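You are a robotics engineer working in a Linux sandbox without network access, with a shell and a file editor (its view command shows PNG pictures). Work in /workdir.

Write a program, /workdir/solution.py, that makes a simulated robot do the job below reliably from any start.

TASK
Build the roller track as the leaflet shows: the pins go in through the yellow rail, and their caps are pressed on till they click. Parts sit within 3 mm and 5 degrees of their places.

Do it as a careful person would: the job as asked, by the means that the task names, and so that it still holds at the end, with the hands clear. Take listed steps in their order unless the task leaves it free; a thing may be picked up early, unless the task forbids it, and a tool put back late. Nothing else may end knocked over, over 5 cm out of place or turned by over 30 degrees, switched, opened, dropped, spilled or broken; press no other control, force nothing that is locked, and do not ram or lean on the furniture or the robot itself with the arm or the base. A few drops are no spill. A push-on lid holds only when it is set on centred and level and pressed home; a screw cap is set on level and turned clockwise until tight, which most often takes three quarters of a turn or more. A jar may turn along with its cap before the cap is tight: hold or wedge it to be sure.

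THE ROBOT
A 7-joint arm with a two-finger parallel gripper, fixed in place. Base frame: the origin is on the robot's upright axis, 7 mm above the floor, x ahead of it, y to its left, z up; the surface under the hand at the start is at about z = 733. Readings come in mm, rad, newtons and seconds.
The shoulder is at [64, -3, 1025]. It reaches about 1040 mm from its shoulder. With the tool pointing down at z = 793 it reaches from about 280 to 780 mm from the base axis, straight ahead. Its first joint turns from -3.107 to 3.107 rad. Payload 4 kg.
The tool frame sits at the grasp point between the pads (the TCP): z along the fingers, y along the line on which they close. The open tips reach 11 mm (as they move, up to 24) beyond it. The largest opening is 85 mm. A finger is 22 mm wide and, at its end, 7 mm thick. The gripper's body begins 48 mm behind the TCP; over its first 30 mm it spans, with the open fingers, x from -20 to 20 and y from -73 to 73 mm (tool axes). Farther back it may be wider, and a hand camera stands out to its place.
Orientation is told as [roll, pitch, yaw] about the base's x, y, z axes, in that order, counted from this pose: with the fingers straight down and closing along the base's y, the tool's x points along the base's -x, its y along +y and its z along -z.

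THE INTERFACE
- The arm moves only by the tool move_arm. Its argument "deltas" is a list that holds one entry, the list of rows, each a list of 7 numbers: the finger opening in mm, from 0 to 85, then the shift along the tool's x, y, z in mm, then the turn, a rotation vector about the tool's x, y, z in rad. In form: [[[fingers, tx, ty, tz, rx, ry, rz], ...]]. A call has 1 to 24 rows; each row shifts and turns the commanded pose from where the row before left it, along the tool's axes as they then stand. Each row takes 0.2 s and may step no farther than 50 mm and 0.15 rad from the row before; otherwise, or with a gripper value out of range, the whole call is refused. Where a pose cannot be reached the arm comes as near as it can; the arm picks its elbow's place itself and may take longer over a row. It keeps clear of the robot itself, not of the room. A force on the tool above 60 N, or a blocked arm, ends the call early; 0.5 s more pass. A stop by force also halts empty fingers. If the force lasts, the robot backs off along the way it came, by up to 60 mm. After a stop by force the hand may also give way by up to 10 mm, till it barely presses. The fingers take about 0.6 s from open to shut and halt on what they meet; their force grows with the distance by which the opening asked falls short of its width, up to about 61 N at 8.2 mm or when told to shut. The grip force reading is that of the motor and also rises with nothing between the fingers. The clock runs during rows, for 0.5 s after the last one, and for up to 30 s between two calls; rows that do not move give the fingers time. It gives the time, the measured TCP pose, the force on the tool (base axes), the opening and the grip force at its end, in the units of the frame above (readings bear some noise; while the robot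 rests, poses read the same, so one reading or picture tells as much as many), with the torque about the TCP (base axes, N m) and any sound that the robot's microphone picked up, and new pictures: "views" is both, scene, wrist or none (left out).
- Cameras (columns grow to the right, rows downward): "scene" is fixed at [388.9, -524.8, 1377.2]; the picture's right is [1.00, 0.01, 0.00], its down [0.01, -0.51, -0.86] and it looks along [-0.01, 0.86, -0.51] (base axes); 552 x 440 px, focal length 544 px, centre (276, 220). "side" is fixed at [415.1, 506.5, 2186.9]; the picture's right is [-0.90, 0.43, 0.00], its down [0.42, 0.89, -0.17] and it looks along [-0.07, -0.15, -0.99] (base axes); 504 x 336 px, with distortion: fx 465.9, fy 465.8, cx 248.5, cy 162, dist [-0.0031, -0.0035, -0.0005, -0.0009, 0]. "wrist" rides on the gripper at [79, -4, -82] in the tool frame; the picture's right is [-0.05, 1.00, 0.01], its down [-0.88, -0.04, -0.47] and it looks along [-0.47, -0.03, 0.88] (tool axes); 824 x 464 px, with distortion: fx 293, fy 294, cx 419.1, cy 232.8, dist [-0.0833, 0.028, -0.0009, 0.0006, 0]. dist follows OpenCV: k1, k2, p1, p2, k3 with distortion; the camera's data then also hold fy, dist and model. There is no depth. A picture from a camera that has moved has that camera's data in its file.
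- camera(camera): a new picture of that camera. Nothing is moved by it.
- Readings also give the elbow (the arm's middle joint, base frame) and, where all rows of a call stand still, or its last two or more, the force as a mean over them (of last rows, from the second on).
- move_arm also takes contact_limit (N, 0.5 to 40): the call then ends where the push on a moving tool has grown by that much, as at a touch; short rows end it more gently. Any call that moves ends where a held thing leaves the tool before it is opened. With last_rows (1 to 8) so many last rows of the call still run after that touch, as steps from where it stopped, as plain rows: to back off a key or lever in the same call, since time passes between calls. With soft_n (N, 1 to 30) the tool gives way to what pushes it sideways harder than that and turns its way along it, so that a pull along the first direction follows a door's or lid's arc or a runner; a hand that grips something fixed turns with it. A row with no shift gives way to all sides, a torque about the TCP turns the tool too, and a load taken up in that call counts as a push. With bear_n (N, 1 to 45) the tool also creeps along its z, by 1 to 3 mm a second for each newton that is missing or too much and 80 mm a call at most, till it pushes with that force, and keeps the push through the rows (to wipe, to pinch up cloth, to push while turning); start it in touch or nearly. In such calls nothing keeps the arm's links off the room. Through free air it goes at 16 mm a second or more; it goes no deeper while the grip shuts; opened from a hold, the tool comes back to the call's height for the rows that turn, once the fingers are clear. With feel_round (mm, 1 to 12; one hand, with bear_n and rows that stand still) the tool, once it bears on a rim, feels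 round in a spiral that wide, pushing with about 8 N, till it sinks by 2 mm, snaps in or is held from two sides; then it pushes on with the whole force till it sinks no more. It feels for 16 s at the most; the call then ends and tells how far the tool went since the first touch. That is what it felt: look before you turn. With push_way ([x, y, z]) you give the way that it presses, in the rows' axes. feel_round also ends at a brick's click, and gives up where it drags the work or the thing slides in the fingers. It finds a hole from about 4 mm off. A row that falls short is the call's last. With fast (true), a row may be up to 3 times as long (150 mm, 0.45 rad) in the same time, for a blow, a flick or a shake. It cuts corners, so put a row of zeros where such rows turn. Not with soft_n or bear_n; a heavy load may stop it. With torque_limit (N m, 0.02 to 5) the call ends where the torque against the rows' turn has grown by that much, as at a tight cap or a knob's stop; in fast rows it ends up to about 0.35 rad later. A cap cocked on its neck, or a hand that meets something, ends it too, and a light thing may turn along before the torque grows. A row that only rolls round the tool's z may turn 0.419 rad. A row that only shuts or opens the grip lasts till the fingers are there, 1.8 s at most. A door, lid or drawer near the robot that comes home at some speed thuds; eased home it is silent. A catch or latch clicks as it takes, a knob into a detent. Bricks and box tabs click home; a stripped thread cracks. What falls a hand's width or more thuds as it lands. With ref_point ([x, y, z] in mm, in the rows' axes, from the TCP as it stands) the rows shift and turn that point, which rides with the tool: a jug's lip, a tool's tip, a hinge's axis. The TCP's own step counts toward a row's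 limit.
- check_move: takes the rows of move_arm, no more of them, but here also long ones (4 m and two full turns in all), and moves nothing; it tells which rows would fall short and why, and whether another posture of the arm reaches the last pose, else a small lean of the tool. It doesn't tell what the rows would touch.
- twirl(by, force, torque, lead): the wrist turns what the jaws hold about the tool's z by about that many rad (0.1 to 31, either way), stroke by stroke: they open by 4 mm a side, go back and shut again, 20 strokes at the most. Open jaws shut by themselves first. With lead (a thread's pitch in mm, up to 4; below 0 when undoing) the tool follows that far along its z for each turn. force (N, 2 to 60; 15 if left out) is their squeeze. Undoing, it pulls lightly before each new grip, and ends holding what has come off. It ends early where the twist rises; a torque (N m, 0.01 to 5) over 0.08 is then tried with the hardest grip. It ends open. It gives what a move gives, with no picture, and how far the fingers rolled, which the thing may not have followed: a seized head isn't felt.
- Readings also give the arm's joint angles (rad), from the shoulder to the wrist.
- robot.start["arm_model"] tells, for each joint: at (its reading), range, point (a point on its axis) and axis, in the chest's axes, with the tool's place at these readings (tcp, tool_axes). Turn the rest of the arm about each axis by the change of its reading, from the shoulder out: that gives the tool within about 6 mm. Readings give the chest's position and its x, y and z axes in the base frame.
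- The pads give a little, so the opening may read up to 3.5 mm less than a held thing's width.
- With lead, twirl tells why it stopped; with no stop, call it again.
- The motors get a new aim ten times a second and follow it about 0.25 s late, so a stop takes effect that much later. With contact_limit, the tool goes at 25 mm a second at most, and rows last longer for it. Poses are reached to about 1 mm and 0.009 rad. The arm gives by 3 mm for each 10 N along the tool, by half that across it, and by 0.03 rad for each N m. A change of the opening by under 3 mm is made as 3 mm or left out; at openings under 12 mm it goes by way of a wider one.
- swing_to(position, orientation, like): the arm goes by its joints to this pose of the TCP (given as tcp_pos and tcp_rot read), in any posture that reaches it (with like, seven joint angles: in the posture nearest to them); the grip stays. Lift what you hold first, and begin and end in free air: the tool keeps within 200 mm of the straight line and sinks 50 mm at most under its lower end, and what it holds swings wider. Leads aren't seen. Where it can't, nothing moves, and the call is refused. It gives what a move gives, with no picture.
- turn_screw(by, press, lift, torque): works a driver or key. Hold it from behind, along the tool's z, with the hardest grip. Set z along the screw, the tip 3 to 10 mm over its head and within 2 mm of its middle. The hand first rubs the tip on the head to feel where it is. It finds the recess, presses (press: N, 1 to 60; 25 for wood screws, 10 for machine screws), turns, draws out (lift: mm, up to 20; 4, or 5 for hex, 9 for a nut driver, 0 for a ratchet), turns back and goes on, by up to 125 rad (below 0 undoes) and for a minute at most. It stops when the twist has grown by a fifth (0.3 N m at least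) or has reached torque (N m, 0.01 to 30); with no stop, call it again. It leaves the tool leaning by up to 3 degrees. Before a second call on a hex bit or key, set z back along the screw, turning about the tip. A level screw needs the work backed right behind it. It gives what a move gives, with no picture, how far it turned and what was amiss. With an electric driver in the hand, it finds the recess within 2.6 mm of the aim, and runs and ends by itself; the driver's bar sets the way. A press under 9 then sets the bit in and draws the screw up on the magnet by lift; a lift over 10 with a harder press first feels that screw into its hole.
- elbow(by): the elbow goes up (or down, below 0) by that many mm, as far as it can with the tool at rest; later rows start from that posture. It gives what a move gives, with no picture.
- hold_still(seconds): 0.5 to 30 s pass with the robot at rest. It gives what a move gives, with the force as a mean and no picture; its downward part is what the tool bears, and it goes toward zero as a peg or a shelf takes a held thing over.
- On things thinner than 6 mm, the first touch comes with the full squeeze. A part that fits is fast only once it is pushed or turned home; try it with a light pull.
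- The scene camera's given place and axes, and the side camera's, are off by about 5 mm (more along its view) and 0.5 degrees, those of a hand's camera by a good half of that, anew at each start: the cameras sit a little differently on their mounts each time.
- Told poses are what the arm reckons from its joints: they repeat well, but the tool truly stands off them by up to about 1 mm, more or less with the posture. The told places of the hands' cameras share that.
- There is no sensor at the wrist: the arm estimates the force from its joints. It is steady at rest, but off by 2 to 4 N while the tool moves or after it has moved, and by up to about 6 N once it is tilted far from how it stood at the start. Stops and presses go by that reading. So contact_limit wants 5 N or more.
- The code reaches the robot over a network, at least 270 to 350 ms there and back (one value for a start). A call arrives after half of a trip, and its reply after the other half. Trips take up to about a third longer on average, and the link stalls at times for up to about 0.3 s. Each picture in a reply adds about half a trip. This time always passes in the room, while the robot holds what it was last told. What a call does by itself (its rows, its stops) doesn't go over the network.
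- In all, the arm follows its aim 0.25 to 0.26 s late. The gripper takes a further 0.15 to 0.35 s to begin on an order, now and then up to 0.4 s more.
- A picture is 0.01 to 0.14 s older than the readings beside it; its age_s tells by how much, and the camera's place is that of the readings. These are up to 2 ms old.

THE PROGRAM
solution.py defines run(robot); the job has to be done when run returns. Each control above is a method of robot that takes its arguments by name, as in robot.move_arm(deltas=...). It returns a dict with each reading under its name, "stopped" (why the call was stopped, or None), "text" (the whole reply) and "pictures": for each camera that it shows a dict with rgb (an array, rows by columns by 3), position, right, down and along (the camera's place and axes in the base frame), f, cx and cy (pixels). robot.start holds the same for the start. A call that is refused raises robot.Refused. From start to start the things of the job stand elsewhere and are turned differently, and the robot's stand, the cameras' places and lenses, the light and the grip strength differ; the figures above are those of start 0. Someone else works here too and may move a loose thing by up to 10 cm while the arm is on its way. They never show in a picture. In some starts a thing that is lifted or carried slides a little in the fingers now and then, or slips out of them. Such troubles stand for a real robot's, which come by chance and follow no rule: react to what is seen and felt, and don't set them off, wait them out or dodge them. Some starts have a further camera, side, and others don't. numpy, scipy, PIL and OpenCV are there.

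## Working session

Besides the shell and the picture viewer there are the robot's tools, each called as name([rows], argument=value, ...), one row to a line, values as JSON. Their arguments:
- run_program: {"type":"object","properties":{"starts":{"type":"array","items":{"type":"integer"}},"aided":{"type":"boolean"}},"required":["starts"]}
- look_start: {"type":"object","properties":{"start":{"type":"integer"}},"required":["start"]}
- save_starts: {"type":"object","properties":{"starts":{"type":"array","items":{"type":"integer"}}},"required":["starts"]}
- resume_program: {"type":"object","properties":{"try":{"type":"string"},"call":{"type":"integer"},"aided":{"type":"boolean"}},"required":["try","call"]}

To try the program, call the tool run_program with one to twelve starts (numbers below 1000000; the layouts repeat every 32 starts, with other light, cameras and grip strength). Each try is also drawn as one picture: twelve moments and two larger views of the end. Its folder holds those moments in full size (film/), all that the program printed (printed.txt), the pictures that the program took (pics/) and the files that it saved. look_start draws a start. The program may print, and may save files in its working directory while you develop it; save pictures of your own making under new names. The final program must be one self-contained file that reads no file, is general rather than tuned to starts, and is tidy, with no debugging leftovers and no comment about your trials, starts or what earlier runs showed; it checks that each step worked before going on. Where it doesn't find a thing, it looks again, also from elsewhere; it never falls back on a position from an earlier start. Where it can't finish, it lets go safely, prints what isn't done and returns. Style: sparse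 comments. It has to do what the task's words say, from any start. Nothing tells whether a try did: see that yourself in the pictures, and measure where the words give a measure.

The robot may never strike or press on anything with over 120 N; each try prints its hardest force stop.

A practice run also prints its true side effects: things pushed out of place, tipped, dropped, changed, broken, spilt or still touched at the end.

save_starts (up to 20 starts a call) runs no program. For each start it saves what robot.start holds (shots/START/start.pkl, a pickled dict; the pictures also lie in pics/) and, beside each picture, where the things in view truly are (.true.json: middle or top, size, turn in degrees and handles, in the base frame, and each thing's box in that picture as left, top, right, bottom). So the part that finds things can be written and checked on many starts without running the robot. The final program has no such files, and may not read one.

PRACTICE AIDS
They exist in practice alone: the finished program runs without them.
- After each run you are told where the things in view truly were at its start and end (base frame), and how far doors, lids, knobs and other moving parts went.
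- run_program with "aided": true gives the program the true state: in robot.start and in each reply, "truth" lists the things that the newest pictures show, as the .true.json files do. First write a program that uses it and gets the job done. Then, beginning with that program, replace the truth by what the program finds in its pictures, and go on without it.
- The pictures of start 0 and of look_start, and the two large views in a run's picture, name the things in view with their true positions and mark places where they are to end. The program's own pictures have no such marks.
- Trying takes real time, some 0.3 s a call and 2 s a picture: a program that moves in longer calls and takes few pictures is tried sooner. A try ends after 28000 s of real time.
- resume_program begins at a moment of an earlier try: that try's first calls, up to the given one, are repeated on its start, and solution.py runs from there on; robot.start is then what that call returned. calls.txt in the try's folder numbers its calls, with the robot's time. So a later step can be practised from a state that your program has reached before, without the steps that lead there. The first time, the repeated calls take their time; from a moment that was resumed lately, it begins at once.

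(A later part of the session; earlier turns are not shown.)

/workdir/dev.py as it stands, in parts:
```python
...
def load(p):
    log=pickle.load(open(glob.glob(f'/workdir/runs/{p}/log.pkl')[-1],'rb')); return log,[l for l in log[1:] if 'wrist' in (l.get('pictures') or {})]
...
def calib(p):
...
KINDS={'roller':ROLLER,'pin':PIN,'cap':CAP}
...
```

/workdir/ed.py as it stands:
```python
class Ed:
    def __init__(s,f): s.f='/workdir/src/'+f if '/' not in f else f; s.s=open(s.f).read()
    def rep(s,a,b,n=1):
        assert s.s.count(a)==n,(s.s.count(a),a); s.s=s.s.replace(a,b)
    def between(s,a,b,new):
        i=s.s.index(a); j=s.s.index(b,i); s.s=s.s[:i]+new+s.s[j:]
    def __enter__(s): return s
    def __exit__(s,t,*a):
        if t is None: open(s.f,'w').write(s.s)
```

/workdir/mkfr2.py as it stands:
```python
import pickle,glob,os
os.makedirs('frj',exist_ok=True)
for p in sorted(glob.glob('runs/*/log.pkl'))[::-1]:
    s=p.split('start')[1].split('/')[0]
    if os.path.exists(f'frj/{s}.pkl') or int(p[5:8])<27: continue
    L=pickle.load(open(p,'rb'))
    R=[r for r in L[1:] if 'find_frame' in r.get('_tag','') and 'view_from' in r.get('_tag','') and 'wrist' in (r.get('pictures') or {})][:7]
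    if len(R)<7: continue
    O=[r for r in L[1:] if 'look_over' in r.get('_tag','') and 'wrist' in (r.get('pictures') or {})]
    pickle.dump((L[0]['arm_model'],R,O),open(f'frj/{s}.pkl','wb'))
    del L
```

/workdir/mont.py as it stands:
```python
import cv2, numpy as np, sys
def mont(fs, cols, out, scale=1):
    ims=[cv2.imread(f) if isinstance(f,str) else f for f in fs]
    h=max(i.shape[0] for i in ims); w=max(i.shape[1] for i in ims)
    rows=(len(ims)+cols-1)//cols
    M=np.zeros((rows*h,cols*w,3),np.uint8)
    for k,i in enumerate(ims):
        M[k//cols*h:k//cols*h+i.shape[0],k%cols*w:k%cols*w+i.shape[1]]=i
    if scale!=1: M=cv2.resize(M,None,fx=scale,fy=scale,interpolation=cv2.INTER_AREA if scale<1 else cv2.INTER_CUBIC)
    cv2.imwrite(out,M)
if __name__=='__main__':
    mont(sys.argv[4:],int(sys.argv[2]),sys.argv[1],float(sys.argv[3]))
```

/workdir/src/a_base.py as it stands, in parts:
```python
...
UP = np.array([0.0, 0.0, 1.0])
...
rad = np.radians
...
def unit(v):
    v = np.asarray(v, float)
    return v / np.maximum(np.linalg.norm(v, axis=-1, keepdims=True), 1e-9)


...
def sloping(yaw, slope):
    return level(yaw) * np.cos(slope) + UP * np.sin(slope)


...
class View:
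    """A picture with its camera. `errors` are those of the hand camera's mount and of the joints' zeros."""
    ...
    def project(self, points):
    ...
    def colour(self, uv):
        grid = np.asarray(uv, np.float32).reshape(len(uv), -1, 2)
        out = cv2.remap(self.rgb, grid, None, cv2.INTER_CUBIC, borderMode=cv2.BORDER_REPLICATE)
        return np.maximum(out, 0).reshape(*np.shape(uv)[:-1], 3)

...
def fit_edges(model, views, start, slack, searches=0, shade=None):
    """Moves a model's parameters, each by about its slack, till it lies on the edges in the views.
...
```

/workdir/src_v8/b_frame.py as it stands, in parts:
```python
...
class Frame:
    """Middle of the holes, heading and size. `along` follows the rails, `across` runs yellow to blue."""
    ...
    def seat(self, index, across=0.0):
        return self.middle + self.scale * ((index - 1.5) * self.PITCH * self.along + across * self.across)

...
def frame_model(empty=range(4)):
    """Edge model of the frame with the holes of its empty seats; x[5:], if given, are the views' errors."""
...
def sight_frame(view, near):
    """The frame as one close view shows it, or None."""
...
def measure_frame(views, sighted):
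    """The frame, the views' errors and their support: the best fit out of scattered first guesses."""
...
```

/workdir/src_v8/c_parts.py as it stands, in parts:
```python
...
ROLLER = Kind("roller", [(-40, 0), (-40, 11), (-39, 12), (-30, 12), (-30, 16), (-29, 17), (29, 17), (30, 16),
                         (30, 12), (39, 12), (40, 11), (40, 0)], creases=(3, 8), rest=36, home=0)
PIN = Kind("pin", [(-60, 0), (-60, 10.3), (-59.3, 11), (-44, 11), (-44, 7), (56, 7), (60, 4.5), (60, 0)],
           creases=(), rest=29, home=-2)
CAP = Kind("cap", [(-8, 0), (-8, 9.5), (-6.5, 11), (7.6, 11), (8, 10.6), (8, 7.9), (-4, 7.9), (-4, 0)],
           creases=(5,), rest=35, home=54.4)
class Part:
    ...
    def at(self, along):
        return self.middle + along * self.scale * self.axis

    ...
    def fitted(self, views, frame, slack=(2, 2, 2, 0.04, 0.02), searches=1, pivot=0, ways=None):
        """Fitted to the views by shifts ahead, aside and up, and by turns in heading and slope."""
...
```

run_program(starts=[1015,371,1020,1021,1022,1023,1024,1025,1026,1027,1028,1029])

```text
start 1015: the program ran to its end; ended at 862 s after 421 calls; force stops 0; side effects: none; picture: runs/049_start1015/film.png
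truly, at the start (base frame, mm): roller middle [683.0, 328.0, 775.0], turned 52.0 degrees; axle pin middle [322.0, 742.0, 768.0], turned 119.0 degrees; roller middle [642.0, 282.0, 775.0], turned 48.0 degrees; axle pin middle [277.0, 717.0, 768.0], turned 119.0 degrees; roller middle [602.0, 237.0, 775.0], turned 48.0 degrees; axle pin middle [232.0, 692.0, 768.0], turned 119.0 degrees; roller middle [561.0, 191.0, 775.0], turned 51.0 degrees; axle pin middle [188.0, 667.0, 768.0], turned 119.0 degrees; axle cap middle [348.0, 529.0, 774.0], turned -59.0 degrees; axle cap middle [367.0, 572.0, 774.0], turned -114.0 degrees; axle cap middle [387.0, 615.0, 774.0], turned -114.0 degrees; axle cap middle [406.0, 658.0, 774.0], turned 1.0 degrees; cap board middle [377.0, 594.0, 754.0], turned -24.0 degrees; roller board middle [622.0, 260.0, 754.0], turned 138.0 degrees
truly, at the end (base frame, mm): roller middle [472.0, 412.0, 784.0], turned 48.0 degrees; axle pin middle [437.0, 369.0, 784.0], turned 48.0 degrees; roller middle [435.0, 371.0, 784.0], turned 47.0 degrees; axle pin middle [474.0, 410.0, 784.0], turned 48.0 degrees; roller middle [509.0, 452.0, 784.0], turned 48.0 degrees; axle pin middle [511.0, 450.0, 784.0], turned 48.0 degrees; roller middle [546.0, 493.0, 784.0], turned 48.0 degrees; axle pin middle [548.0, 491.0, 784.0], turned 48.0 degrees; axle cap middle [507.0, 529.0, 784.0], turned 48.0 degrees; axle cap middle [470.0, 488.0, 784.0], turned 48.0 degrees; axle cap middle [433.0, 448.0, 784.0], turned 48.0 degrees; axle cap middle [396.0, 407.0, 784.0], turned -133.0 degrees; cap board middle [378.0, 595.0, 754.0], turned -24.0 degrees; roller board middle [623.0, 261.0, 754.0], turned 138.0 degrees; leaflet middle [763.0, 531.0, 879.0], turned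 -51.0 degrees; pin board middle [258.0, 697.0, 752.0], turned 119.0 degrees
The track is built: four rollers, four pins, and four caps that clicked.
calls 422 pics 106 time 861.4 cpu 34

start 371: the program ran to its end; ended at 838 s after 414 calls; force stops 0; side effects: none; picture: runs/049_start371/film.png
truly, at the start (base frame, mm): roller middle [711.0, 18.0, 769.0], turned -25.0 degrees; axle pin middle [261.0, 421.0, 762.0], turned 4.0 degrees; roller middle [739.0, 68.0, 769.0], turned -119.0 degrees; axle pin middle [308.0, 433.0, 762.0], turned 4.0 degrees; roller middle [767.0, 118.0, 769.0], turned -119.0 degrees; axle pin middle [355.0, 444.0, 762.0], turned 5.0 degrees; roller middle [795.0, 168.0, 769.0], turned -26.0 degrees; axle pin middle [401.0, 456.0, 762.0], turned 4.0 degrees; axle cap middle [436.0, 343.0, 769.0], turned 19.0 degrees; axle cap middle [482.0, 360.0, 769.0], turned 18.0 degrees; axle cap middle [528.0, 377.0, 769.0], turned 38.0 degrees; axle cap middle [574.0, 393.0, 769.0], turned 18.0 degrees; cap board middle [505.0, 368.0, 750.0], turned -70.0 degrees
truly, at the end (base frame, mm): roller middle [611.0, 209.0, 777.0], turned 41.0 degrees; axle pin middle [613.0, 207.0, 778.0], turned 41.0 degrees; roller middle [572.0, 175.0, 777.0], turned 41.0 degrees; axle pin middle [574.0, 173.0, 778.0], turned 41.0 degrees; roller middle [533.0, 141.0, 777.0], turned 41.0 degrees; axle pin middle [534.0, 139.0, 778.0], turned 41.0 degrees; roller middle [493.0, 107.0, 777.0], turned 41.0 degrees; axle pin middle [495.0, 105.0, 778.0], turned 41.0 degrees; axle cap middle [578.0, 247.0, 778.0], turned -139.0 degrees; axle cap middle [539.0, 213.0, 778.0], turned -139.0 degrees; axle cap middle [500.0, 179.0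, 778.0], turned -140.0 degrees; axle cap middle [461.0, 145.0, 778.0], turned 42.0 degrees; cap board middle [504.0, 368.0, 750.0], turned -70.0 degrees; roller board middle [753.0, 92.0, 749.0], turned -29.0 degrees; leaflet middle [847.0, 314.0, 860.0], turned -45.0 degrees; pin board middle [329.0, 446.0, 747.0], turned -76.0 degrees
The track is built: four rollers, four pins, and four caps that clicked.
calls 415 pics 103 time 837.7 cpu 33

start 1020: the program ran to its end; ended at 833 s after 412 calls; force stops 0; side effects: none; picture: runs/049_start1020/film.png
truly, at the start (base frame, mm): roller middle [206.0, 533.0, 770.0], turned 80.0 degrees; axle pin middle [682.0, 265.0, 763.0], turned -46.0 degrees; roller middle [216.0, 591.0, 770.0], turned 81.0 degrees; axle pin middle [717.0, 300.0, 763.0], turned -46.0 degrees; roller middle [226.0, 649.0, 770.0], turned 78.0 degrees; axle pin middle [753.0, 334.0, 763.0], turned -46.0 degrees; roller middle [236.0, 708.0, 770.0], turned 80.0 degrees; axle pin middle [788.0, 369.0, 763.0], turned -46.0 degrees; axle cap middle [292.0, 462.0, 770.0], turned 28.0 degrees; axle cap middle [330.0, 496.0, 770.0], turned 40.0 degrees; axle cap middle [368.0, 530.0, 770.0], turned 40.0 degrees; axle cap middle [406.0, 563.0, 770.0], turned 40.0 degrees; pin board middle [730.0, 323.0, 748.0], turned -46.0 degrees; cap board middle [348.0, 513.0, 750.0], turned -48.0 degrees
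truly, at the end (base frame, mm): roller middle [550.0, 508.0, 779.0], turned 52.0 degrees; axle pin middle [553.0, 506.0, 779.0], turned 52.0 degrees; roller middle [517.0, 466.0, 779.0], turned 52.0 degrees; axle pin middle [519.0, 465.0, 779.0], turned 52.0 degrees; roller middle [484.0, 424.0, 779.0], turned 51.0 degrees; axle pin middle [487.0, 422.0, 779.0], turned 51.0 degrees; roller middle [451.0, 382.0, 779.0], turned 52.0 degrees; axle pin middle [453.0, 380.0, 779.0], turned 52.0 degrees; axle cap middle [510.0, 539.0, 779.0], turned -128.0 degrees; axle cap middle [477.0, 498.0, 779.0], turned 52.0 degrees; axle cap middle [444.0, 456.0, 779.0], turned -137.0 degrees; axle cap middle [411.0, 414.0, 779.0], turned 54.0 degrees; cap board middle [348.0, 513.0, 750.0], turned -48.0 degrees; pin board middle [729.0, 322.0, 748.0], turned -46.0 degrees; leaflet middle [571.0, 754.0, 862.0], turned -18.0 degrees; roller board middle [221.0, 620.0, 749.0], turned -10.0 degrees
The track is built: four rollers, four pins, and four caps that clicked.
calls 413 pics 103 time 832.6 cpu 27

start 1021: the program ran to its end; ended at 794 s after 406 calls; force stops 0; side effects: none; picture: runs/049_start1021/film.png
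truly, at the start (base frame, mm): roller middle [263.0, 478.0, 773.0], turned 38.0 degrees; axle pin middle [678.0, 121.0, 766.0], turned -96.0 degrees; roller middle [310.0, 516.0, 773.0], turned 38.0 degrees; axle pin middle [728.0, 129.0, 766.0], turned -81.0 degrees; roller middle [358.0, 553.0, 773.0], turned -142.0 degrees; axle pin middle [778.0, 136.0, 766.0], turned -81.0 degrees; roller middle [405.0, 590.0, 773.0], turned 38.0 degrees; axle pin middle [828.0, 144.0, 766.0], turned -67.0 degrees; axle cap middle [467.0, 449.0, 770.0], turned 11.0 degrees; axle cap middle [515.0, 459.0, 770.0], turned 11.0 degrees; axle cap middle [563.0, 469.0, 770.0], turned 11.0 degrees; axle cap middle [610.0, 479.0, 770.0], turned 74.0 degrees; pin board middle [751.0, 140.0, 750.0], turned -81.0 degrees
truly, at the end (base frame, mm): roller middle [669.0, 378.0, 781.0], turned 44.0 degrees; axle pin middle [671.0, 375.0, 782.0], turned 44.0 degrees; roller middle [630.0, 340.0, 781.0], turned 44.0 degrees; axle pin middle [632.0, 337.0, 782.0], turned 44.0 degrees; roller middle [591.0, 302.0, 781.0], turned 44.0 degrees; axle pin middle [594.0, 299.0, 782.0], turned 44.0 degrees; roller middle [553.0, 264.0, 782.0], turned 44.0 degrees; axle pin middle [555.0, 261.0, 782.0], turned 44.0 degrees; axle cap middle [633.0, 415.0, 782.0], turned -136.0 degrees; axle cap middle [594.0, 377.0, 782.0], turned 45.0 degrees; axle cap middle [555.0, 339.0, 782.0], turned 45.0 degrees; axle cap middle [516.0, 301.0, 782.0], turned 44.0 degrees; cap board middle [538.0, 464.0, 751.0], turned -78.0 degrees; pin board middle [751.0, 140.0, 750.0], turned -81.0 degrees; leaflet middle [829.0, 565.0, 879.0], turned -48.0 degrees; roller board middle [334.0, 534.0, 752.0], turned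 -52.0 degrees
The track is built: four rollers, four pins, and four caps that clicked.
calls 407 pics 103 time 793.9 cpu 41

start 1022: the program ran to its end; ended at 818 s after 414 calls; force stops 0; side effects: none; picture: runs/049_start1022/film.png
truly, at the start (base frame, mm): roller middle [158.0, 537.0, 777.0], turned 69.0 degrees; axle pin middle [648.0, 266.0, 771.0], turned -75.0 degrees; roller middle [178.0, 592.0, 777.0], turned 69.0 degrees; axle pin middle [688.0, 307.0, 770.0], turned -91.0 degrees; roller middle [199.0, 648.0, 777.0], turned 68.0 degrees; axle pin middle [736.0, 321.0, 770.0], turned -58.0 degrees; roller middle [220.0, 703.0, 777.0], turned 69.0 degrees; axle pin middle [784.0, 334.0, 770.0], turned -58.0 degrees; axle cap middle [296.0, 508.0, 775.0], turned -108.0 degrees; axle cap middle [308.0, 552.0, 775.0], turned -108.0 degrees; axle cap middle [319.0, 596.0, 776.0], turned 20.0 degrees; axle cap middle [331.0, 640.0, 775.0], turned -108.0 degrees; cap board middle [313.0, 574.0, 756.0], turned -15.0 degrees; roller board middle [189.0, 620.0, 757.0], turned -20.0 degrees
truly, at the end (base frame, mm): roller middle [503.0, 512.0, 786.0], turned 51.0 degrees; axle pin middle [506.0, 510.0, 786.0], turned 51.0 degrees; roller middle [469.0, 471.0, 786.0], turned 51.0 degrees; axle pin middle [472.0, 469.0, 786.0], turned 51.0 degrees; roller middle [436.0, 430.0, 786.0], turned 51.0 degrees; axle pin middle [438.0, 428.0, 786.0], turned 51.0 degrees; roller middle [402.0, 389.0, 786.0], turned 51.0 degrees; axle pin middle [404.0, 387.0, 786.0], turned 51.0 degrees; axle cap middle [464.0, 545.0, 786.0], turned 51.0 degrees; axle cap middle [430.0, 504.0, 786.0], turned 51.0 degrees; axle cap middle [396.0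, 462.0, 786.0], turned -130.0 degrees; axle cap middle [362.0, 421.0, 786.0], turned 51.0 degrees; cap board middle [313.0, 573.0, 756.0], turned -15.0 degrees; roller board middle [189.0, 619.0, 757.0], turned -20.0 degrees; pin board middle [710.0, 321.0, 755.0], turned -74.0 degrees; leaflet middle [591.0, 760.0, 869.0], turned -21.0 degrees
The track is built: four rollers, four pins, and four caps that clicked.
calls 415 pics 103 time 817.3 cpu 32

start 1023: the program ran to its end; ended at 823 s after 411 calls; force stops 0; side effects: none; picture: runs/049_start1023/film.png
truly, at the start (base frame, mm): roller middle [674.0, 28.0, 767.0], turned -111.0 degrees; axle pin middle [301.0, 462.0, 760.0], turned -32.0 degrees; roller middle [695.0, 83.0, 767.0], turned 156.0 degrees; axle pin middle [318.0, 509.0, 760.0], turned -32.0 degrees; roller middle [717.0, 138.0, 767.0], turned 156.0 degrees; axle pin middle [335.0, 556.0, 760.0], turned -8.0 degrees; roller middle [738.0, 194.0, 767.0], turned 72.0 degrees; axle pin middle [352.0, 603.0, 760.0], turned -8.0 degrees; axle cap middle [338.0, 308.0, 767.0], turned 36.0 degrees; axle cap middle [376.0, 339.0, 767.0], turned 36.0 degrees; axle cap middle [414.0, 371.0, 767.0], turned 155.0 degrees; axle cap middle [452.0, 403.0, 767.0], turned 36.0 degrees; cap board middle [395.0, 355.0, 747.0], turned -50.0 degrees
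truly, at the end (base frame, mm): roller middle [606.0, 382.0, 775.0], turned 48.0 degrees; axle pin middle [608.0, 380.0, 776.0], turned 48.0 degrees; roller middle [570.0, 342.0, 775.0], turned 48.0 degrees; axle pin middle [573.0, 340.0, 776.0], turned 48.0 degrees; roller middle [535.0, 302.0, 775.0], turned 48.0 degrees; axle pin middle [537.0, 300.0, 776.0], turned 48.0 degrees; roller middle [499.0, 262.0, 776.0], turned 48.0 degrees; axle pin middle [501.0, 260.0, 776.0], turned 48.0 degrees; axle cap middle [568.0, 416.0, 776.0], turned -132.0 degrees; axle cap middle [532.0, 377.0, 776.0], turned -132.0 degrees; axle cap middle [496.0, 336.0, 776.0], turned -132.0 degrees; axle cap middle [461.0, 296.0, 776.0], turned -132.0 degrees; cap board middle [394.0, 355.0, 747.0], turned -50.0 degrees; leaflet middle [729.0, 533.0, 856.0], turned -60.0 degrees; roller board middle [706.0, 110.0, 746.0], turned -21.0 degrees; pin board middle [319.0, 535.0, 744.0], turned -20.0 degrees
The track is built: four rollers, four pins, and four caps that clicked.
calls 412 pics 103 time 823.0 cpu 33

start 1024: the program ran to its end; ended at 781 s after 400 calls; force stops 0; side effects: none; picture: runs/049_start1024/film.png
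truly, at the start (base frame, mm): roller middle [90.0, 543.0, 767.0], turned 27.0 degrees; axle pin middle [600.0, 119.0, 760.0], turned -74.0 degrees; roller middle [142.0, 570.0, 767.0], turned 29.0 degrees; axle pin middle [635.0, 152.0, 760.0], turned -80.0 degrees; roller middle [193.0, 597.0, 767.0], turned -152.0 degrees; axle pin middle [671.0, 185.0, 760.0], turned -58.0 degrees; roller middle [244.0, 624.0, 767.0], turned 27.0 degrees; axle pin middle [706.0, 218.0, 760.0], turned -67.0 degrees; axle cap middle [202.0, 342.0, 766.0], turned -172.0 degrees; axle cap middle [216.0, 388.0, 766.0], turned -64.0 degrees; axle cap middle [229.0, 434.0, 766.0], turned -109.0 degrees; axle cap middle [242.0, 480.0, 766.0], turned -108.0 degrees; cap board middle [222.0, 411.0, 747.0], turned -16.0 degrees; roller board middle [167.0, 584.0, 746.0], turned -62.0 degrees
truly, at the end (base frame, mm): roller middle [427.0, 370.0, 775.0], turned 46.0 degrees; axle pin middle [430.0, 369.0, 776.0], turned 46.0 degrees; roller middle [392.0, 332.0, 775.0], turned 46.0 degrees; axle pin middle [394.0, 330.0, 776.0], turned 46.0 degrees; roller middle [355.0, 295.0, 775.0], turned 46.0 degrees; axle pin middle [357.0, 293.0, 776.0], turned 46.0 degrees; roller middle [319.0, 257.0, 775.0], turned -134.0 degrees; axle pin middle [321.0, 255.0, 776.0], turned 46.0 degrees; axle cap middle [391.0, 405.0, 776.0], turned -134.0 degrees; axle cap middle [355.0, 367.0, 776.0], turned -134.0 degrees; axle cap middle [319.0, 330.0, 776.0], turned -134.0 degrees; axle cap middle [283.0, 292.0, 776.0], turned -134.0 degrees; cap board middle [222.0, 412.0, 747.0], turned -16.0 degrees; leaflet middle [547.0, 533.0, 856.0], turned -44.0 degrees; roller board middle [167.0, 583.0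, 746.0], turned -62.0 degrees; pin board middle [647.0, 173.0, 745.0], turned -47.0 degrees
The track is built: four rollers, four pins, and four caps that clicked.
calls 401 pics 103 time 780.8 cpu 28

start 1025: the program ran to its end; ended at 800 s after 405 calls; force stops 0; side effects: none; picture: runs/049_start1025/film.png
truly, at the start (base frame, mm): roller middle [684.0, -14.0, 782.0], turned 58.0 degrees; axle pin middle [290.0, 399.0, 775.0], turned -65.0 degrees; roller middle [716.0, 36.0, 782.0], turned 147.0 degrees; axle pin middle [331.0, 428.0, 775.0], turned -46.0 degrees; roller middle [749.0, 86.0, 782.0], turned 147.0 degrees; axle pin middle [373.0, 457.0, 775.0], turned -65.0 degrees; roller middle [782.0, 136.0, 782.0], turned -124.0 degrees; axle pin middle [414.0, 485.0, 775.0], turned -46.0 degrees; axle cap middle [418.0, 283.0, 781.0], turned -84.0 degrees; axle cap middle [448.0, 317.0, 781.0], turned -134.0 degrees; axle cap middle [479.0, 351.0, 781.0], turned -138.0 degrees; axle cap middle [509.0, 385.0, 781.0], turned 158.0 degrees; cap board middle [464.0, 334.0, 761.0], turned -42.0 degrees
truly, at the end (base frame, mm): roller middle [669.0, 274.0, 791.0], turned 41.0 degrees; axle pin middle [671.0, 272.0, 791.0], turned 41.0 degrees; roller middle [629.0, 238.0, 791.0], turned 41.0 degrees; axle pin middle [631.0, 236.0, 791.0], turned 41.0 degrees; roller middle [589.0, 203.0, 791.0], turned 41.0 degrees; axle pin middle [591.0, 200.0, 791.0], turned 41.0 degrees; roller middle [548.0, 167.0, 791.0], turned 41.0 degrees; axle pin middle [550.0, 165.0, 791.0], turned 41.0 degrees; axle cap middle [635.0, 313.0, 791.0], turned -139.0 degrees; axle cap middle [595.0, 277.0, 791.0], turned 41.0 degrees;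 axle cap middle [554.0, 242.0, 791.0], turned 41.0 degrees; axle cap middle [514.0, 206.0, 791.0], turned 62.0 degrees; cap board middle [463.0, 334.0, 761.0], turned -42.0 degrees; roller board middle [732.0, 61.0, 761.0], turned -33.0 degrees; leaflet middle [815.0, 434.0, 874.0], turned -40.0 degrees; pin board middle [348.0, 449.0, 759.0], turned -55.0 degrees
The track is built: four rollers, four pins, and four caps that clicked.
calls 406 pics 103 time 799.8 cpu 24

start 1026: the program ran to its end; ended at 1328 s after 678 calls; force stops 0; side effects: none; picture: runs/049_start1026/film.png
truly, at the start (base frame, mm): roller middle [411.0, -454.0, 779.0], turned 103.0 degrees; axle pin middle [691.0, 114.0, 772.0], turned -95.0 degrees; roller middle [424.0, -512.0, 779.0], turned 103.0 degrees; axle pin middle [733.0, 89.0, 772.0], turned -89.0 degrees; roller middle [437.0, -569.0, 779.0], turned 103.0 degrees; axle pin middle [775.0, 64.0, 772.0], turned -109.0 degrees; roller middle [450.0, -626.0, 779.0], turned -77.0 degrees; axle pin middle [818.0, 39.0, 772.0], turned -101.0 degrees; axle cap middle [683.0, -139.0, 780.0], turned -45.0 degrees; axle cap middle [717.0, -176.0, 780.0], turned -45.0 degrees; axle cap middle [751.0, -213.0, 780.0], turned 71.0 degrees; axle cap middle [785.0, -250.0, 780.0], turned -49.0 degrees; roller board middle [430.0, -540.0, 759.0], turned -167.0 degrees
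truly, at the end (base frame, mm): roller middle [629.0, -274.0, 788.0], turned -44.0 degrees; axle pin middle [627.0, -276.0, 788.0], turned -44.0 degrees; roller middle [591.0, -238.0, 788.0], turned -44.0 degrees; axle pin middle [589.0, -240.0, 788.0], turned -44.0 degrees; roller middle [553.0, -201.0, 788.0], turned -44.0 degrees; axle pin middle [551.0, -203.0, 788.0], turned -44.0 degrees; roller middle [515.0, -164.0, 788.0], turned 136.0 degrees; axle pin middle [513.0, -167.0, 788.0], turned 136.0 degrees; axle cap middle [664.0, -238.0, 788.0], turned -44.0 degrees; axle cap middle [626.0, -201.0, 788.0], turned 136.0 degrees; axle cap middle [588.0, -165.0, 788.0], turned -44.0 degrees; axle cap middle [732.0, 88.0, 767.0], turned -120.0 degrees; cap board middle [734.0, -195.0, 760.0], turned -138.0 degrees; pin board middle [757.0, 84.0, 757.0], turned -121.0 degrees; leaflet middle [902.0, -370.0, 877.0], turned -130.0 degrees; roller board middle [430.0, -540.0, 759.0], turned -167.0 degrees
Setback: the cap has left the finger tips
Setback: the cap has left the finger tips
Setback: the cap has left the finger tips
Setback: the cap has left the finger tips
Setback: the cap has left the finger tips
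Setback: the cap has left the finger tips
Setback: the cap has left the finger tips
Setback: the cap has left the finger tips
Setback: the cap has left the finger tips
Setback: the cap has left the finger tips
Setback: the fingers met something beside the cap
Not finished (the fingers met something beside the cap). Still to be fitted: 0 rollers, 0 pins, 1 caps.
calls 679 pics 159 time 1328.1 cpu 48

start 1027: the program ran to its end; ended at 834 s after 404 calls; force stops 0; side effects: none; picture: runs/049_start1027/film.png
truly, at the start (base frame, mm): roller middle [245.0, 381.0, 774.0], turned -152.0 degrees; axle pin middle [631.0, -55.0, 767.0], turned -1.0 degrees; roller middle [298.0, 409.0, 774.0], turned 28.0 degrees; axle pin middle [678.0, -35.0, 767.0], turned -2.0 degrees; roller middle [352.0, 437.0, 774.0], turned -153.0 degrees; axle pin middle [724.0, -14.0, 767.0], turned -131.0 degrees; roller middle [405.0, 464.0, 774.0], turned -152.0 degrees; axle pin middle [770.0, 6.0, 767.0], turned -131.0 degrees; axle cap middle [469.0, 247.0, 773.0], turned 37.0 degrees; axle cap middle [507.0, 273.0, 773.0], turned 37.0 degrees; axle cap middle [545.0, 299.0, 773.0], turned 32.0 degrees; axle cap middle [583.0, 325.0, 773.0], turned 36.0 degrees; roller board middle [325.0, 423.0, 753.0], turned -63.0 degrees; cap board middle [526.0, 286.0, 753.0], turned -56.0 degrees
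truly, at the end (base frame, mm): roller middle [662.0, 243.0, 782.0], turned 39.0 degrees; axle pin middle [664.0, 240.0, 783.0], turned 39.0 degrees; roller middle [619.0, 209.0, 782.0], turned 39.0 degrees; axle pin middle [621.0, 206.0, 783.0], turned 39.0 degrees; roller middle [577.0, 174.0, 782.0], turned 39.0 degrees; axle pin middle [579.0, 172.0, 783.0], turned 39.0 degrees; roller middle [535.0, 139.0, 783.0], turned 39.0 degrees; axle pin middle [537.0, 137.0, 783.0], turned 39.0 degrees; axle cap middle [628.0, 283.0, 783.0], turned -141.0 degrees; axle cap middle [586.0, 249.0, 783.0], turned -141.0 degrees; axle cap middle [544.0, 214.0, 783.0], turned 40.0 degrees; axle cap middle [502.0, 180.0, 783.0], turned -141.0 degrees; cap board middle [524.0, 285.0, 753.0], turned -56.0 degrees; pin board middle [697.0, -17.0, 751.0], turned -67.0 degrees; leaflet middle [889.0, 328.0, 864.0], turned -29.0 degrees; roller board middle [324.0, 422.0, 753.0], turned -63.0 degrees
The track is built: four rollers, four pins, and four caps that clicked.
calls 405 pics 103 time 833.4 cpu 30

start 1028: the program ran to its end; ended at 806 s after 417 calls; force stops 0; side effects: none; picture: runs/049_start1028/film.png
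truly, at the start (base frame, mm): roller middle [210.0, 417.0, 781.0], turned 50.0 degrees; axle pin middle [627.0, 161.0, 774.0], turned -62.0 degrees; roller middle [250.0, 460.0, 781.0], turned 50.0 degrees; axle pin middle [671.0, 184.0, 774.0], turned -62.0 degrees; roller middle [291.0, 503.0, 781.0], turned 50.0 degrees; axle pin middle [715.0, 207.0, 774.0], turned -62.0 degrees; roller middle [332.0, 545.0, 781.0], turned 50.0 degrees; axle pin middle [759.0, 230.0, 774.0], turned -62.0 degrees; axle cap middle [350.0, 336.0, 781.0], turned -113.0 degrees; axle cap middle [369.0, 378.0, 781.0], turned -113.0 degrees; axle cap middle [387.0, 419.0, 781.0], turned -113.0 degrees; axle cap middle [406.0, 461.0, 781.0], turned -113.0 degrees; roller board middle [271.0, 481.0, 761.0], turned -44.0 degrees; cap board middle [378.0, 398.0, 761.0], turned -24.0 degrees
truly, at the end (base frame, mm): roller middle [550.0, 352.0, 790.0], turned 47.0 degrees; axle pin middle [553.0, 350.0, 790.0], turned 47.0 degrees; roller middle [514.0, 313.0, 790.0], turned 47.0 degrees; axle pin middle [516.0, 311.0, 790.0], turned 47.0 degrees; roller middle [478.0, 274.0, 790.0], turned 47.0 degrees; axle pin middle [480.0, 272.0, 790.0], turned 47.0 degrees; roller middle [441.0, 235.0, 790.0], turned 47.0 degrees; axle pin middle [443.0, 233.0, 790.0], turned 47.0 degrees; axle cap middle [513.0, 387.0, 790.0], turned 48.0 degrees; axle cap middle [477.0, 348.0, 790.0], turned -156.0 degrees; axle cap middle [440.0, 309.0, 790.0], turned 47.0 degrees; axle cap middle [403.0, 270.0, 790.0], turned 47.0 degrees; cap board middle [378.0, 399.0, 761.0], turned -24.0 degrees; pin board middle [689.0, 203.0, 759.0], turned -62.0 degrees; roller board middle [271.0, 481.0, 761.0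], turned -44.0 degrees; leaflet middle [704.0, 564.0, 873.0], turned -42.0 degrees
The track is built: four rollers, four pins, and four caps that clicked.
calls 418 pics 105 time 805.5 cpu 37

start 1029: the program ran to its end; ended at 811 s after 413 calls; force stops 0; side effects: none; picture: runs/049_start1029/film.png
truly, at the start (base frame, mm): roller middle [716.0, -77.0, 768.0], turned 71.0 degrees; axle pin middle [255.0, 429.0, 761.0], turned -38.0 degrees; roller middle [736.0, -19.0, 768.0], turned -109.0 degrees; axle pin middle [297.0, 462.0, 761.0], turned -126.0 degrees; roller middle [756.0, 39.0, 768.0], turned 71.0 degrees; axle pin middle [318.0, 510.0, 761.0], turned -38.0 degrees; roller middle [776.0, 97.0, 768.0], turned -109.0 degrees; axle pin middle [350.0, 551.0, 761.0], turned -38.0 degrees; axle cap middle [342.0, 334.0, 768.0], turned 60.0 degrees; axle cap middle [368.0, 377.0, 768.0], turned 60.0 degrees; axle cap middle [394.0, 419.0, 768.0], turned 61.0 degrees; axle cap middle [420.0, 462.0, 768.0], turned 61.0 degrees; cap board middle [381.0, 398.0, 747.0], turned -31.0 degrees; pin board middle [296.0, 495.0, 744.0], turned -38.0 degrees
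truly, at the end (base frame, mm): roller middle [601.0, 291.0, 777.0], turned 43.0 degrees; axle pin middle [603.0, 288.0, 777.0], turned 43.0 degrees; roller middle [561.0, 253.0, 777.0], turned 43.0 degrees; axle pin middle [563.0, 250.0, 777.0], turned 43.0 degrees; roller middle [521.0, 215.0, 777.0], turned 43.0 degrees; axle pin middle [523.0, 212.0, 777.0], turned 43.0 degrees; roller middle [481.0, 177.0, 777.0], turned 43.0 degrees; axle pin middle [483.0, 174.0, 777.0], turned 43.0 degrees; axle cap middle [565.0, 329.0, 777.0], turned -137.0 degrees; axle cap middle [525.0, 291.0, 777.0], turned -138.0 degrees; axle cap middle [484.0, 253.0, 777.0], turned 43.0 degrees; axle cap middle [444.0, 215.0, 777.0], turned 43.0 degrees; cap board middle [381.0, 397.0, 747.0], turned -31.0 degrees; leaflet middle [720.0, 437.0, 856.0], turned -49.0 degrees; roller board middle [746.0, 10.0, 746.0], turned -19.0 degrees; pin board middle [296.0, 495.0, 744.0], turned -38.0 degrees
The track is built: four rollers, four pins, and four caps that clicked.
calls 414 pics 103 time 810.2 cpu 25
```

```bash
cd /workdir; grep -E "frame \[" runs/049_start1026/notes.txt; grep -E "pick cap|grasp|hold cap|put back|SETB|grip|met" runs/049_start1026/notes.txt | sed -n '/pick cap/,$p' | cut -c1-125 | head -48
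```

```text
#17 frame [571.9 -218.6 789.1 5.5 0.94 3.2 3.5 4.3 -0.84 -1.6 -0.66 0.00 0.78 0.77 -2.8 -4.9 1.1 0.00] 0.90
#284 pick cap <683,-137,779.6 y42 s1 @0.67> 0.70
#284 grasp [-137.5 0.00 1.3] 0
#290 grip 20.80 20.78 45.00 [-0.39 -0.02 0.50] [-0.13 0.63 -0.13]
#296 hold cap [0.05 -0.05 -0.01] 0.07 <677,-222,812.7 y227 s0 @0.75> 20.80
#327 pick cap <717,-174,779.5 y42 s1 @0.72> 0.73
#327 grasp [-137.6 0.00 1.2] 0
#333 grip 20.80 20.78 44.30 [-0.12 -0.70 -0.02] [0.29 0.52 0.46]
#339 hold cap [0.18 -0.15 -0.04] 0.01 <639,-186,811.1 y227 s0 @0.75> 20.80
#370 pick cap <751,-211,778.9 y222 s1 @0.72> 0.69
#370 grasp [42.5 -6.0 0.77] 0
#373 grip 20.50 20.78 44.40 [0.25 -0.25 -0.72] [0.70 0.16 0.85]
#380 hold cap [0.06 0.60 0.20] 0.54 <601,-150,812.4 y226 s0 @0.81> 20.50
#405 pick cap <785,-249,780.0 y221 s-0 @0.79> 0.64
#405 grasp [-138.6 12.0 0.08] 0
#409 grip 20.50 20.78 44.90 [0.18 0.58 -0.95] [0.70 0.18 0.93]
#416 hold cap [0.14 0.04 0.39] 0.52 <563,-113,812.6 y226 s0 @0.83> 20.50
#416 SETBACK the cap has left the finger tips
#421 put back <693,120,767.0 y150 s-0 @0.00> [0.00 0.00]
#432 pick cap <693,120,767.3 y150 s0 @0.81> 0.85
#432 grasp [149.7 0.00 -0.06] 0
#436 grip 20.00 20.78 44.80 [0.30 0.62 -0.35] [0.37 0.41 0.93]
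#441 hold cap [-0.32 0.01 -0.10] -1.46 <563,-114,811.9 y227 s-1 @0.77> 20.00
#441 SETBACK the cap has left the finger tips
#446 put back <735,96,767.5 y149 s0 @0.00> [0.00 0.00]
#457 pick cap <735,95,767.0 y150 s-0 @0.85> 0.96
#457 grasp [149.8 -0.00 0.24] 0
#461 grip 20.50 20.78 44.70 [0.13 -0.00 -0.41] [-0.65 0.65 1.4]
#466 hold cap [0.26 -0.01 0.34] -0.92 <563,-114,813.0 y226 s-1 @0.72> 20.50
#466 SETBACK the cap has left the finger tips
#473 put back <693,120,766.9 y150 s0 @0.00> [0.00 0.00]
#484 pick cap <692,120,767.1 y149 s-0 @0.83> 0.93
#484 grasp [149.4 0.00 0.46] 0
#489 grip 20.50 20.78 45.10 [-0.12 -0.35 -0.21] [0.74 0.47 -0.32]
#494 hold cap [0.34 0.02 0.21] -1.77 <563,-114,812.1 y227 s-2 @0.79> 20.50
#494 SETBACK the cap has left the finger tips
#499 put back <735,96,766.9 y149 s-0 @0.00> [0.00 0.00]
#510 pick cap <735,95,766.9 y149 s-0 @0.85> 0.93
#510 grasp [149.5 0.00 0.13] 0
#513 grip 20.50 20.78 45.00 [0.12 0.18 -0.20] [0.74 0.74 0.23]
#518 hold cap [0.28 0.09 -0.00] -1.94 <563,-114,812.5 y226 s-2 @0.84> 20.50
#518 SETBACK the cap has left the finger tips
#523 put back <693,120,766.8 y150 s-0 @0.00> [0.00 0.00]
#534 pick cap <693,119,767.1 y150 s-0 @0.82> 0.92
#534 grasp [150.0 0.00 0.05] 0
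#539 grip 20.50 20.78 45.10 [0.72 -0.04 -0.06] [0.30 0.93 0.55]
#544 hold cap [0.30 0.04 0.06] -1.48 <564,-114,812.2 y226 s-2 @0.81> 20.50
#544 SETBACK the cap has left the finger tips
#552 put back <735,96,767.1 y150 s0 @0.00> [0.00 0.00]
```

```bash
cd /workdir && sed -n 20,60p dev.py; cat > t1026.py <<'EOF'
from dev import *
import re
L=pickle.load(open('runs/049_start1026/log.pkl','rb'))
ks=[int(k) for k in re.findall(r'#(\d+) hold cap',open('runs/049_start1026/notes.txt').read())]; print(ks)
ims=[cv2.resize(np.ascontiguousarray(L[k]['pictures']['wrist']['rgb'][190:350,350:510,::-1]),(320,320),interpolation=cv2.INTER_CUBIC) for k in ks[1:9]]
mont(ims,4,'v/a.png',1)
EOF
python3 t1026.py
```

```text
    return im
def load(p):
    log=pickle.load(open(glob.glob(f'/workdir/runs/{p}/log.pkl')[-1],'rb')); return log,[l for l in log[1:] if 'wrist' in (l.get('pictures') or {})]
def truth(log):
    T={}
    for l in log:
        for t in l.get('truth',[]): T[t['name'],tuple(t['centre'])]=t
    return list(T.values())
NAMES={'roller':'roller','pin':'axle pin','cap':'axle cap'}
def dataset():
    cal=pickle.load(open('/workdir/cal.pkl','rb'))
    for p,x in cal.items():
        log,R=load(p); yield p,log,[View(r,mount=x[5:]) for r in R],Frame(x)
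def calib(p):
    log,_=load(p)
    f=f'/workdir/runs/{p}/cal.npy'
    if not os.path.exists(f):
        V=[View(l) for l in log[1:] if 'find_frame' in l['_tag'] and 'wrist' in (l.get('pictures') or {})][-7:]
        fr=spot_frames(V[0],V[0].tcp,300)[0]
        x=np.r_[fit_edges(frame_model(),V[:1],fr.x,(10,10,15,.08,0),shade=rail_shade)[0],np.zeros(6)]
        for _ in range(2): x,s=fit_edges(frame_model(),V,x,(5,5,8,.03,.04,3,3,3,.006,.006,.006),shade=rail_shade)
        np.save(f,x)
    x=np.load(f); return log,Frame(x),x[5:]
import re
KINDS={'roller':ROLLER,'pin':PIN,'cap':CAP}
def looks(p):
    log,fr,m=calib(p)
    for line in open(f'/workdir/runs/{p}/notes.txt'):
        g=re.match(r'#(\d+) seen (\w+) \[([^\]]*)\]',line)
        if g:
            i=int(g[1]); R=[l for l in log[1:i+1] if 'wrist' in (l.get('pictures') or {})][-3:]
            T={tuple(t['centre']):t for r in R for t in r.get('truth',[]) if t['name']==NAMES[g[2]]}
            yield i,KINDS[g[2]],np.array(g[3].split(),float),[View(r,mount=m) for r in R],fr,list(T.values())

def drawp(v,parts,**k): return draw(v,[(p.kind.model,p) for p in parts],**k)
[296, 339, 380, 416, 441, 466, 494, 518, 544, 574, 598, 625, 649]
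```

View /workdir/v/a.png

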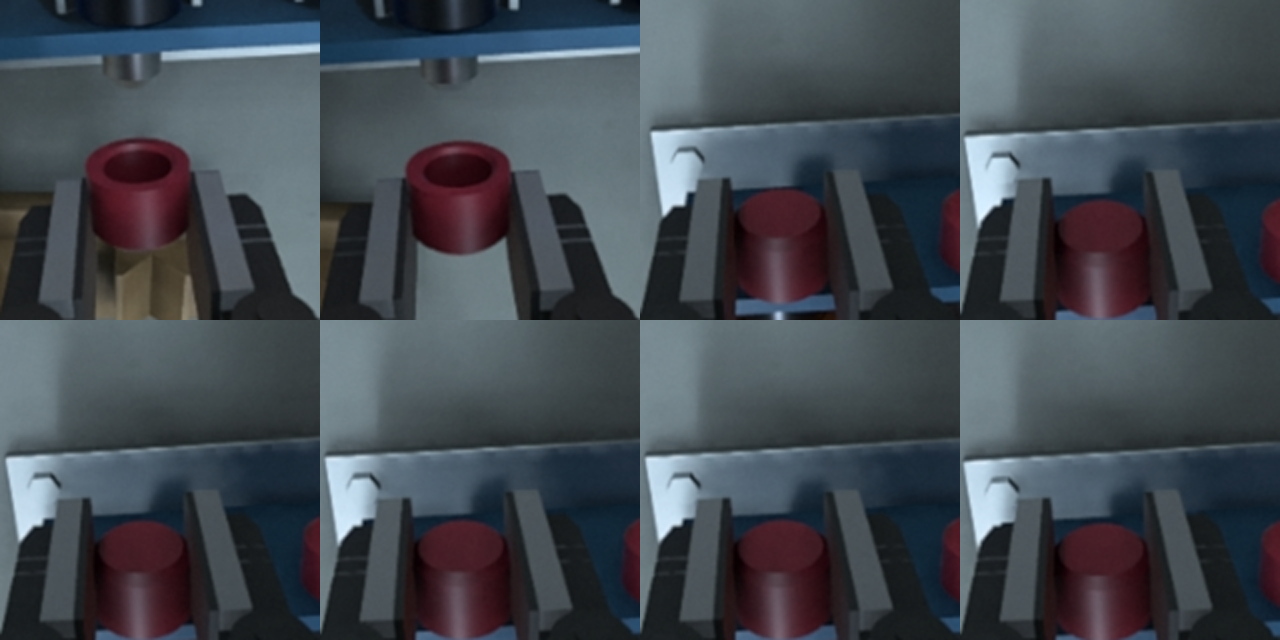

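```bash
cd /workdir && python3 - <<'EOF'
from ed import Ed
with Ed('/workdir/dev.py') as e:
    e.between('def calib(p):','import re','''def calib(p):
    log,_=load(p); m=log[0]['arm_model']
    f=f'/workdir/runs/{p}/cal2.npy'
    if not os.path.exists(f):
        V=[View(l,'wrist',m) for l in log[1:] if 'find_frame' in l['_tag'] and 'view_from' in l['_tag'] and 'wrist' in (l.get('pictures') or {})][-7:]
        x=np.r_[sight_frame(V[0],V[0].tcp).x,np.zeros(13)]; J=np.r_[5,5,8,.03,.04,3,3,3,.006,.006,.006,0,[.002]*5,0]
        for _ in range(3): x,s=fit_edges(frame_model(),V,x,J,shade=rail_shade)
        if s<.85: fr,e,s=measure_frame(V,sight_frame(V[0],V[0].tcp)); x=np.r_[fr.x,e]
        np.save(f,x)
    x=np.load(f); return log,Frame(x),(lambda r:View(r,'wrist',m,x[5:]))
''')
    e.rep('[View(r,mount=m) for r in R],fr','[m(r) for r in R],fr')
EOF
cat > tcol.py <<'EOF'
from dev import *
def grid(part,views):
    out=[]
    for view in views:
        side=unit(np.cross(part.axis,view.eye-part.middle))*part.kind.radius*part.scale*(.6 if part.kind is PIN else 1)
        P=np.array([part.at(s*part.kind.half)+t*side for s in np.linspace(-.6,.6,5) for t in np.linspace(-.7,.7,5)])
        out.append(view.colour(view.project(P)))
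    return np.vstack(out)
def meas(part,views):
    spine=np.linspace(part.at(-.6*part.kind.half),part.at(.6*part.kind.half),9)
    f=greyness if part.kind is PIN else redness
    a=f(np.vstack([v.colour(v.project(spine)) for v in views])); b=f(grid(part,views))
    return np.median(a),np.median(b),np.percentile(b,70)
def P(kind,g,fr): return Part(kind,np.array(g[:3],float),sloping(*rad(np.array(g[3:5],float))),fr.scale)
rows=[]; K=[ROLLER,PIN,CAP]
for d in [d for d in sorted(glob.glob('runs/*/log.pkl')) if int(d[5:8]) in (27,28,34,35,36,37,38,42,43,49)][int(sys.argv[1])::2]:
    p=d.split('/')[1]; s=int(p.split('start')[1])
    try: log,fr,mk=calib(p)
    except Exception as e: print(p,e); continue
    T=open(f'runs/{p}/notes.txt').read(); pat=r'<(.*?),(.*?),(.*?) y(\S+) s(\S+) @([\d.]+)'
    pics=lambda i,n:[mk(l) for l in [l for l in log[1:i+1] if 'wrist' in (l.get('pictures') or {})][-n:]]
    for w,(what,n) in enumerate((('hold',1),('pick',4))):
        for g in re.finditer(r'#(\d+) %s (\w+) [^<\n]*'%what+pat,T):
            V=pics(int(g[1]),n)[:3]; part=P(KINDS[g[2]],g.groups()[2:],fr).fitted(V,fr,(1,1,1,.01,.01))
            if part.support>.5: rows.append([s,w,K.index(part.kind),*meas(part,V)])
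    home=lambda kind,i:Part(kind,fr.seat(i,kind.home)-.5*UP,fr.across,fr.scale)
    I=[mk(l) for l in log[1:] if 'inspect' in l['_tag'] and 'wrist' in (l.get('pictures') or {})]
    F=[mk(l) for l in log[1:] if 'find_frame' in l['_tag'] and 'wrist' in (l.get('pictures') or {})][-7:]
    if len(I)==6:
        for i in range(4):
            rows+=[[s,2,0,*meas(home(ROLLER,i),I[:2])],[s,2,2,*meas(home(CAP,i),I[5:])],[s,3,0,*meas(home(ROLLER,i),[F[1],F[5]])],[s,3,2,*meas(home(CAP,i),I[3:4])]]
    del log
np.save(f'/tmp/col{sys.argv[1]}.npy',rows)
EOF
export OMP_NUM_THREADS=1 OPENBLAS_NUM_THREADS=1; (python3 tcol.py 0 & python3 tcol.py 1; wait) 2>&1 | tail -5; python3 - <<'EOF'
import numpy as np
np.set_printoptions(suppress=True,precision=2,linewidth=200)
A=np.vstack([np.load(f'/tmp/col{k}.npy') for k in(0,1)])
for w,n in enumerate(('hold','pick','home','EMPTY')):
    for k in range(3):
        B=A[(A[:,1]==w)&(A[:,2]==k)]
        if len(B): print(n,k,len(B),*np.percentile(B[:,3:],[0,1,50,99,100],axis=0).T,B[B[:,4].argmin(),0])
EOF
```

```text
hold 0 403 [0.17 0.19 0.3  0.4  0.41] [0.19 0.22 0.32 0.42 0.42] [0.19 0.23 0.33 0.43 0.44] 176.0
hold 1 400 [0.74 1.   1.   1.   1.  ] [0.41 0.82 1.   1.   1.  ] [0.83 1.   1.   1.   1.  ] 1029.0
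hold 2 415 [0.14 0.15 0.37 0.57 0.71] [0.29 0.31 0.5  0.65 0.68] [0.34 0.36 0.52 0.67 0.7 ] 382.0
pick 0 421 [0.18 0.22 0.32 0.42 0.43] [0.19 0.23 0.33 0.44 0.44] [0.2  0.24 0.34 0.44 0.45] 176.0
pick 1 436 [1. 1. 1. 1. 1.] [0.91 0.98 1.   1.   1.  ] [0.99 1.   1.   1.   1.  ] 381.0
pick 2 455 [0.18 0.19 0.42 0.55 0.58] [0.27 0.29 0.49 0.6  0.63] [0.34 0.36 0.52 0.63 0.65] 132.0
home 0 336 [0.18 0.2  0.32 0.42 0.43] [0.19 0.21 0.33 0.43 0.44] [0.2  0.22 0.34 0.45 0.45] 176.0
home 2 336 [0.32 0.35 0.46 0.59 0.61] [0.39 0.41 0.5  0.6  0.61] [0.4  0.43 0.51 0.62 0.63] 176.0
EMPTY 0 336 [-0.07 -0.06 -0.    0.07  0.1 ] [-0.07 -0.06 -0.    0.07  0.09] [-0.06 -0.05  0.    0.08  0.1 ] 1021.0
EMPTY 2 336 [-0.06 -0.05 -0.    0.28  0.5 ] [-0.1  -0.08 -0.02  0.31  0.48] [-0.07 -0.06 -0.01  0.33  0.5 ] 1021.0
```

```bash
cd /workdir && python3 mkfr2.py; cat > tcol2.py <<'EOF'
from dev import *
A=np.vstack([np.load(f'/tmp/col{k}.npy') for k in(0,1)])
print('empty cap high',A[(A[:,1]==3)&(A[:,2]==2)&(A[:,4]>.1)][:,[0,4]].T)
rows=[]
for s in np.unique(A[:,0]).astype(int):
    if not os.path.exists(f'frj/{s}.pkl'): continue
    m,R,O=pickle.load(open(f'frj/{s}.pkl','rb')); B=A[A[:,0]==s]; g=[]
    for r in R[:7:2]+O[::5]:
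        v=View(r,'wrist',m); c=v.rgb[cv2.erode(1-v.free,np.ones((31,31)))>0]; c=np.median(c,0); w=np.median(v.rgb[v.free>0],0); g.append([*np.log(c[[0,2]]/c[1]),c[1],*np.log(w[[0,2]]/w[1]),w[1]])
    f=lambda w,k:np.median(B[(B[:,1]==w)&(B[:,2]==k),4]) if ((B[:,1]==w)&(B[:,2]==k)).any() else np.nan
    rows.append([s,*np.mean(g,0),np.std(g,0)[0],f(1,0),f(1,2),f(3,0)])
X=np.array(rows); X=X[~np.isnan(X).any(1)]; print(len(X)); print('s gripRG gripBG gripG worldRG worldBG worldG sd roller cap empty'); print(np.percentile(X,[0,50,100],axis=0)); print(X.std(0)); print(np.corrcoef(X.T)[-3:])
EOF
python3 tcol2.py
```

```text
empty cap high [[136.   136.   136.   136.  ]
 [  0.45   0.46   0.48   0.47]]
83
s gripRG gripBG gripG worldRG worldBG worldG sd roller cap empty
[[ 130.     -0.11   -0.29   17.33   -0.11   -0.28   92.02    0.01    0.19    0.41   -0.05]
 [ 248.      0.01   -0.09   29.37    0.     -0.07  125.52    0.02    0.33    0.5    -0.  ]
 [1029.      0.2     0.04   42.18    0.16    0.06  165.26    0.06    0.44    0.6     0.08]]
[317.21   0.06   0.06   4.64   0.06   0.06  15.07   0.01   0.04   0.04   0.03]
[[-0.1   0.57 -0.07 -0.13  0.59 -0.04 -0.12  0.01  1.    0.37  0.58]
 [-0.19  0.26  0.16 -0.12  0.23  0.16 -0.26 -0.03  0.37  1.    0.27]
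 [-0.1   0.97 -0.04 -0.13  0.92  0.06 -0.1   0.01  0.58  0.27  1.  ]]
```

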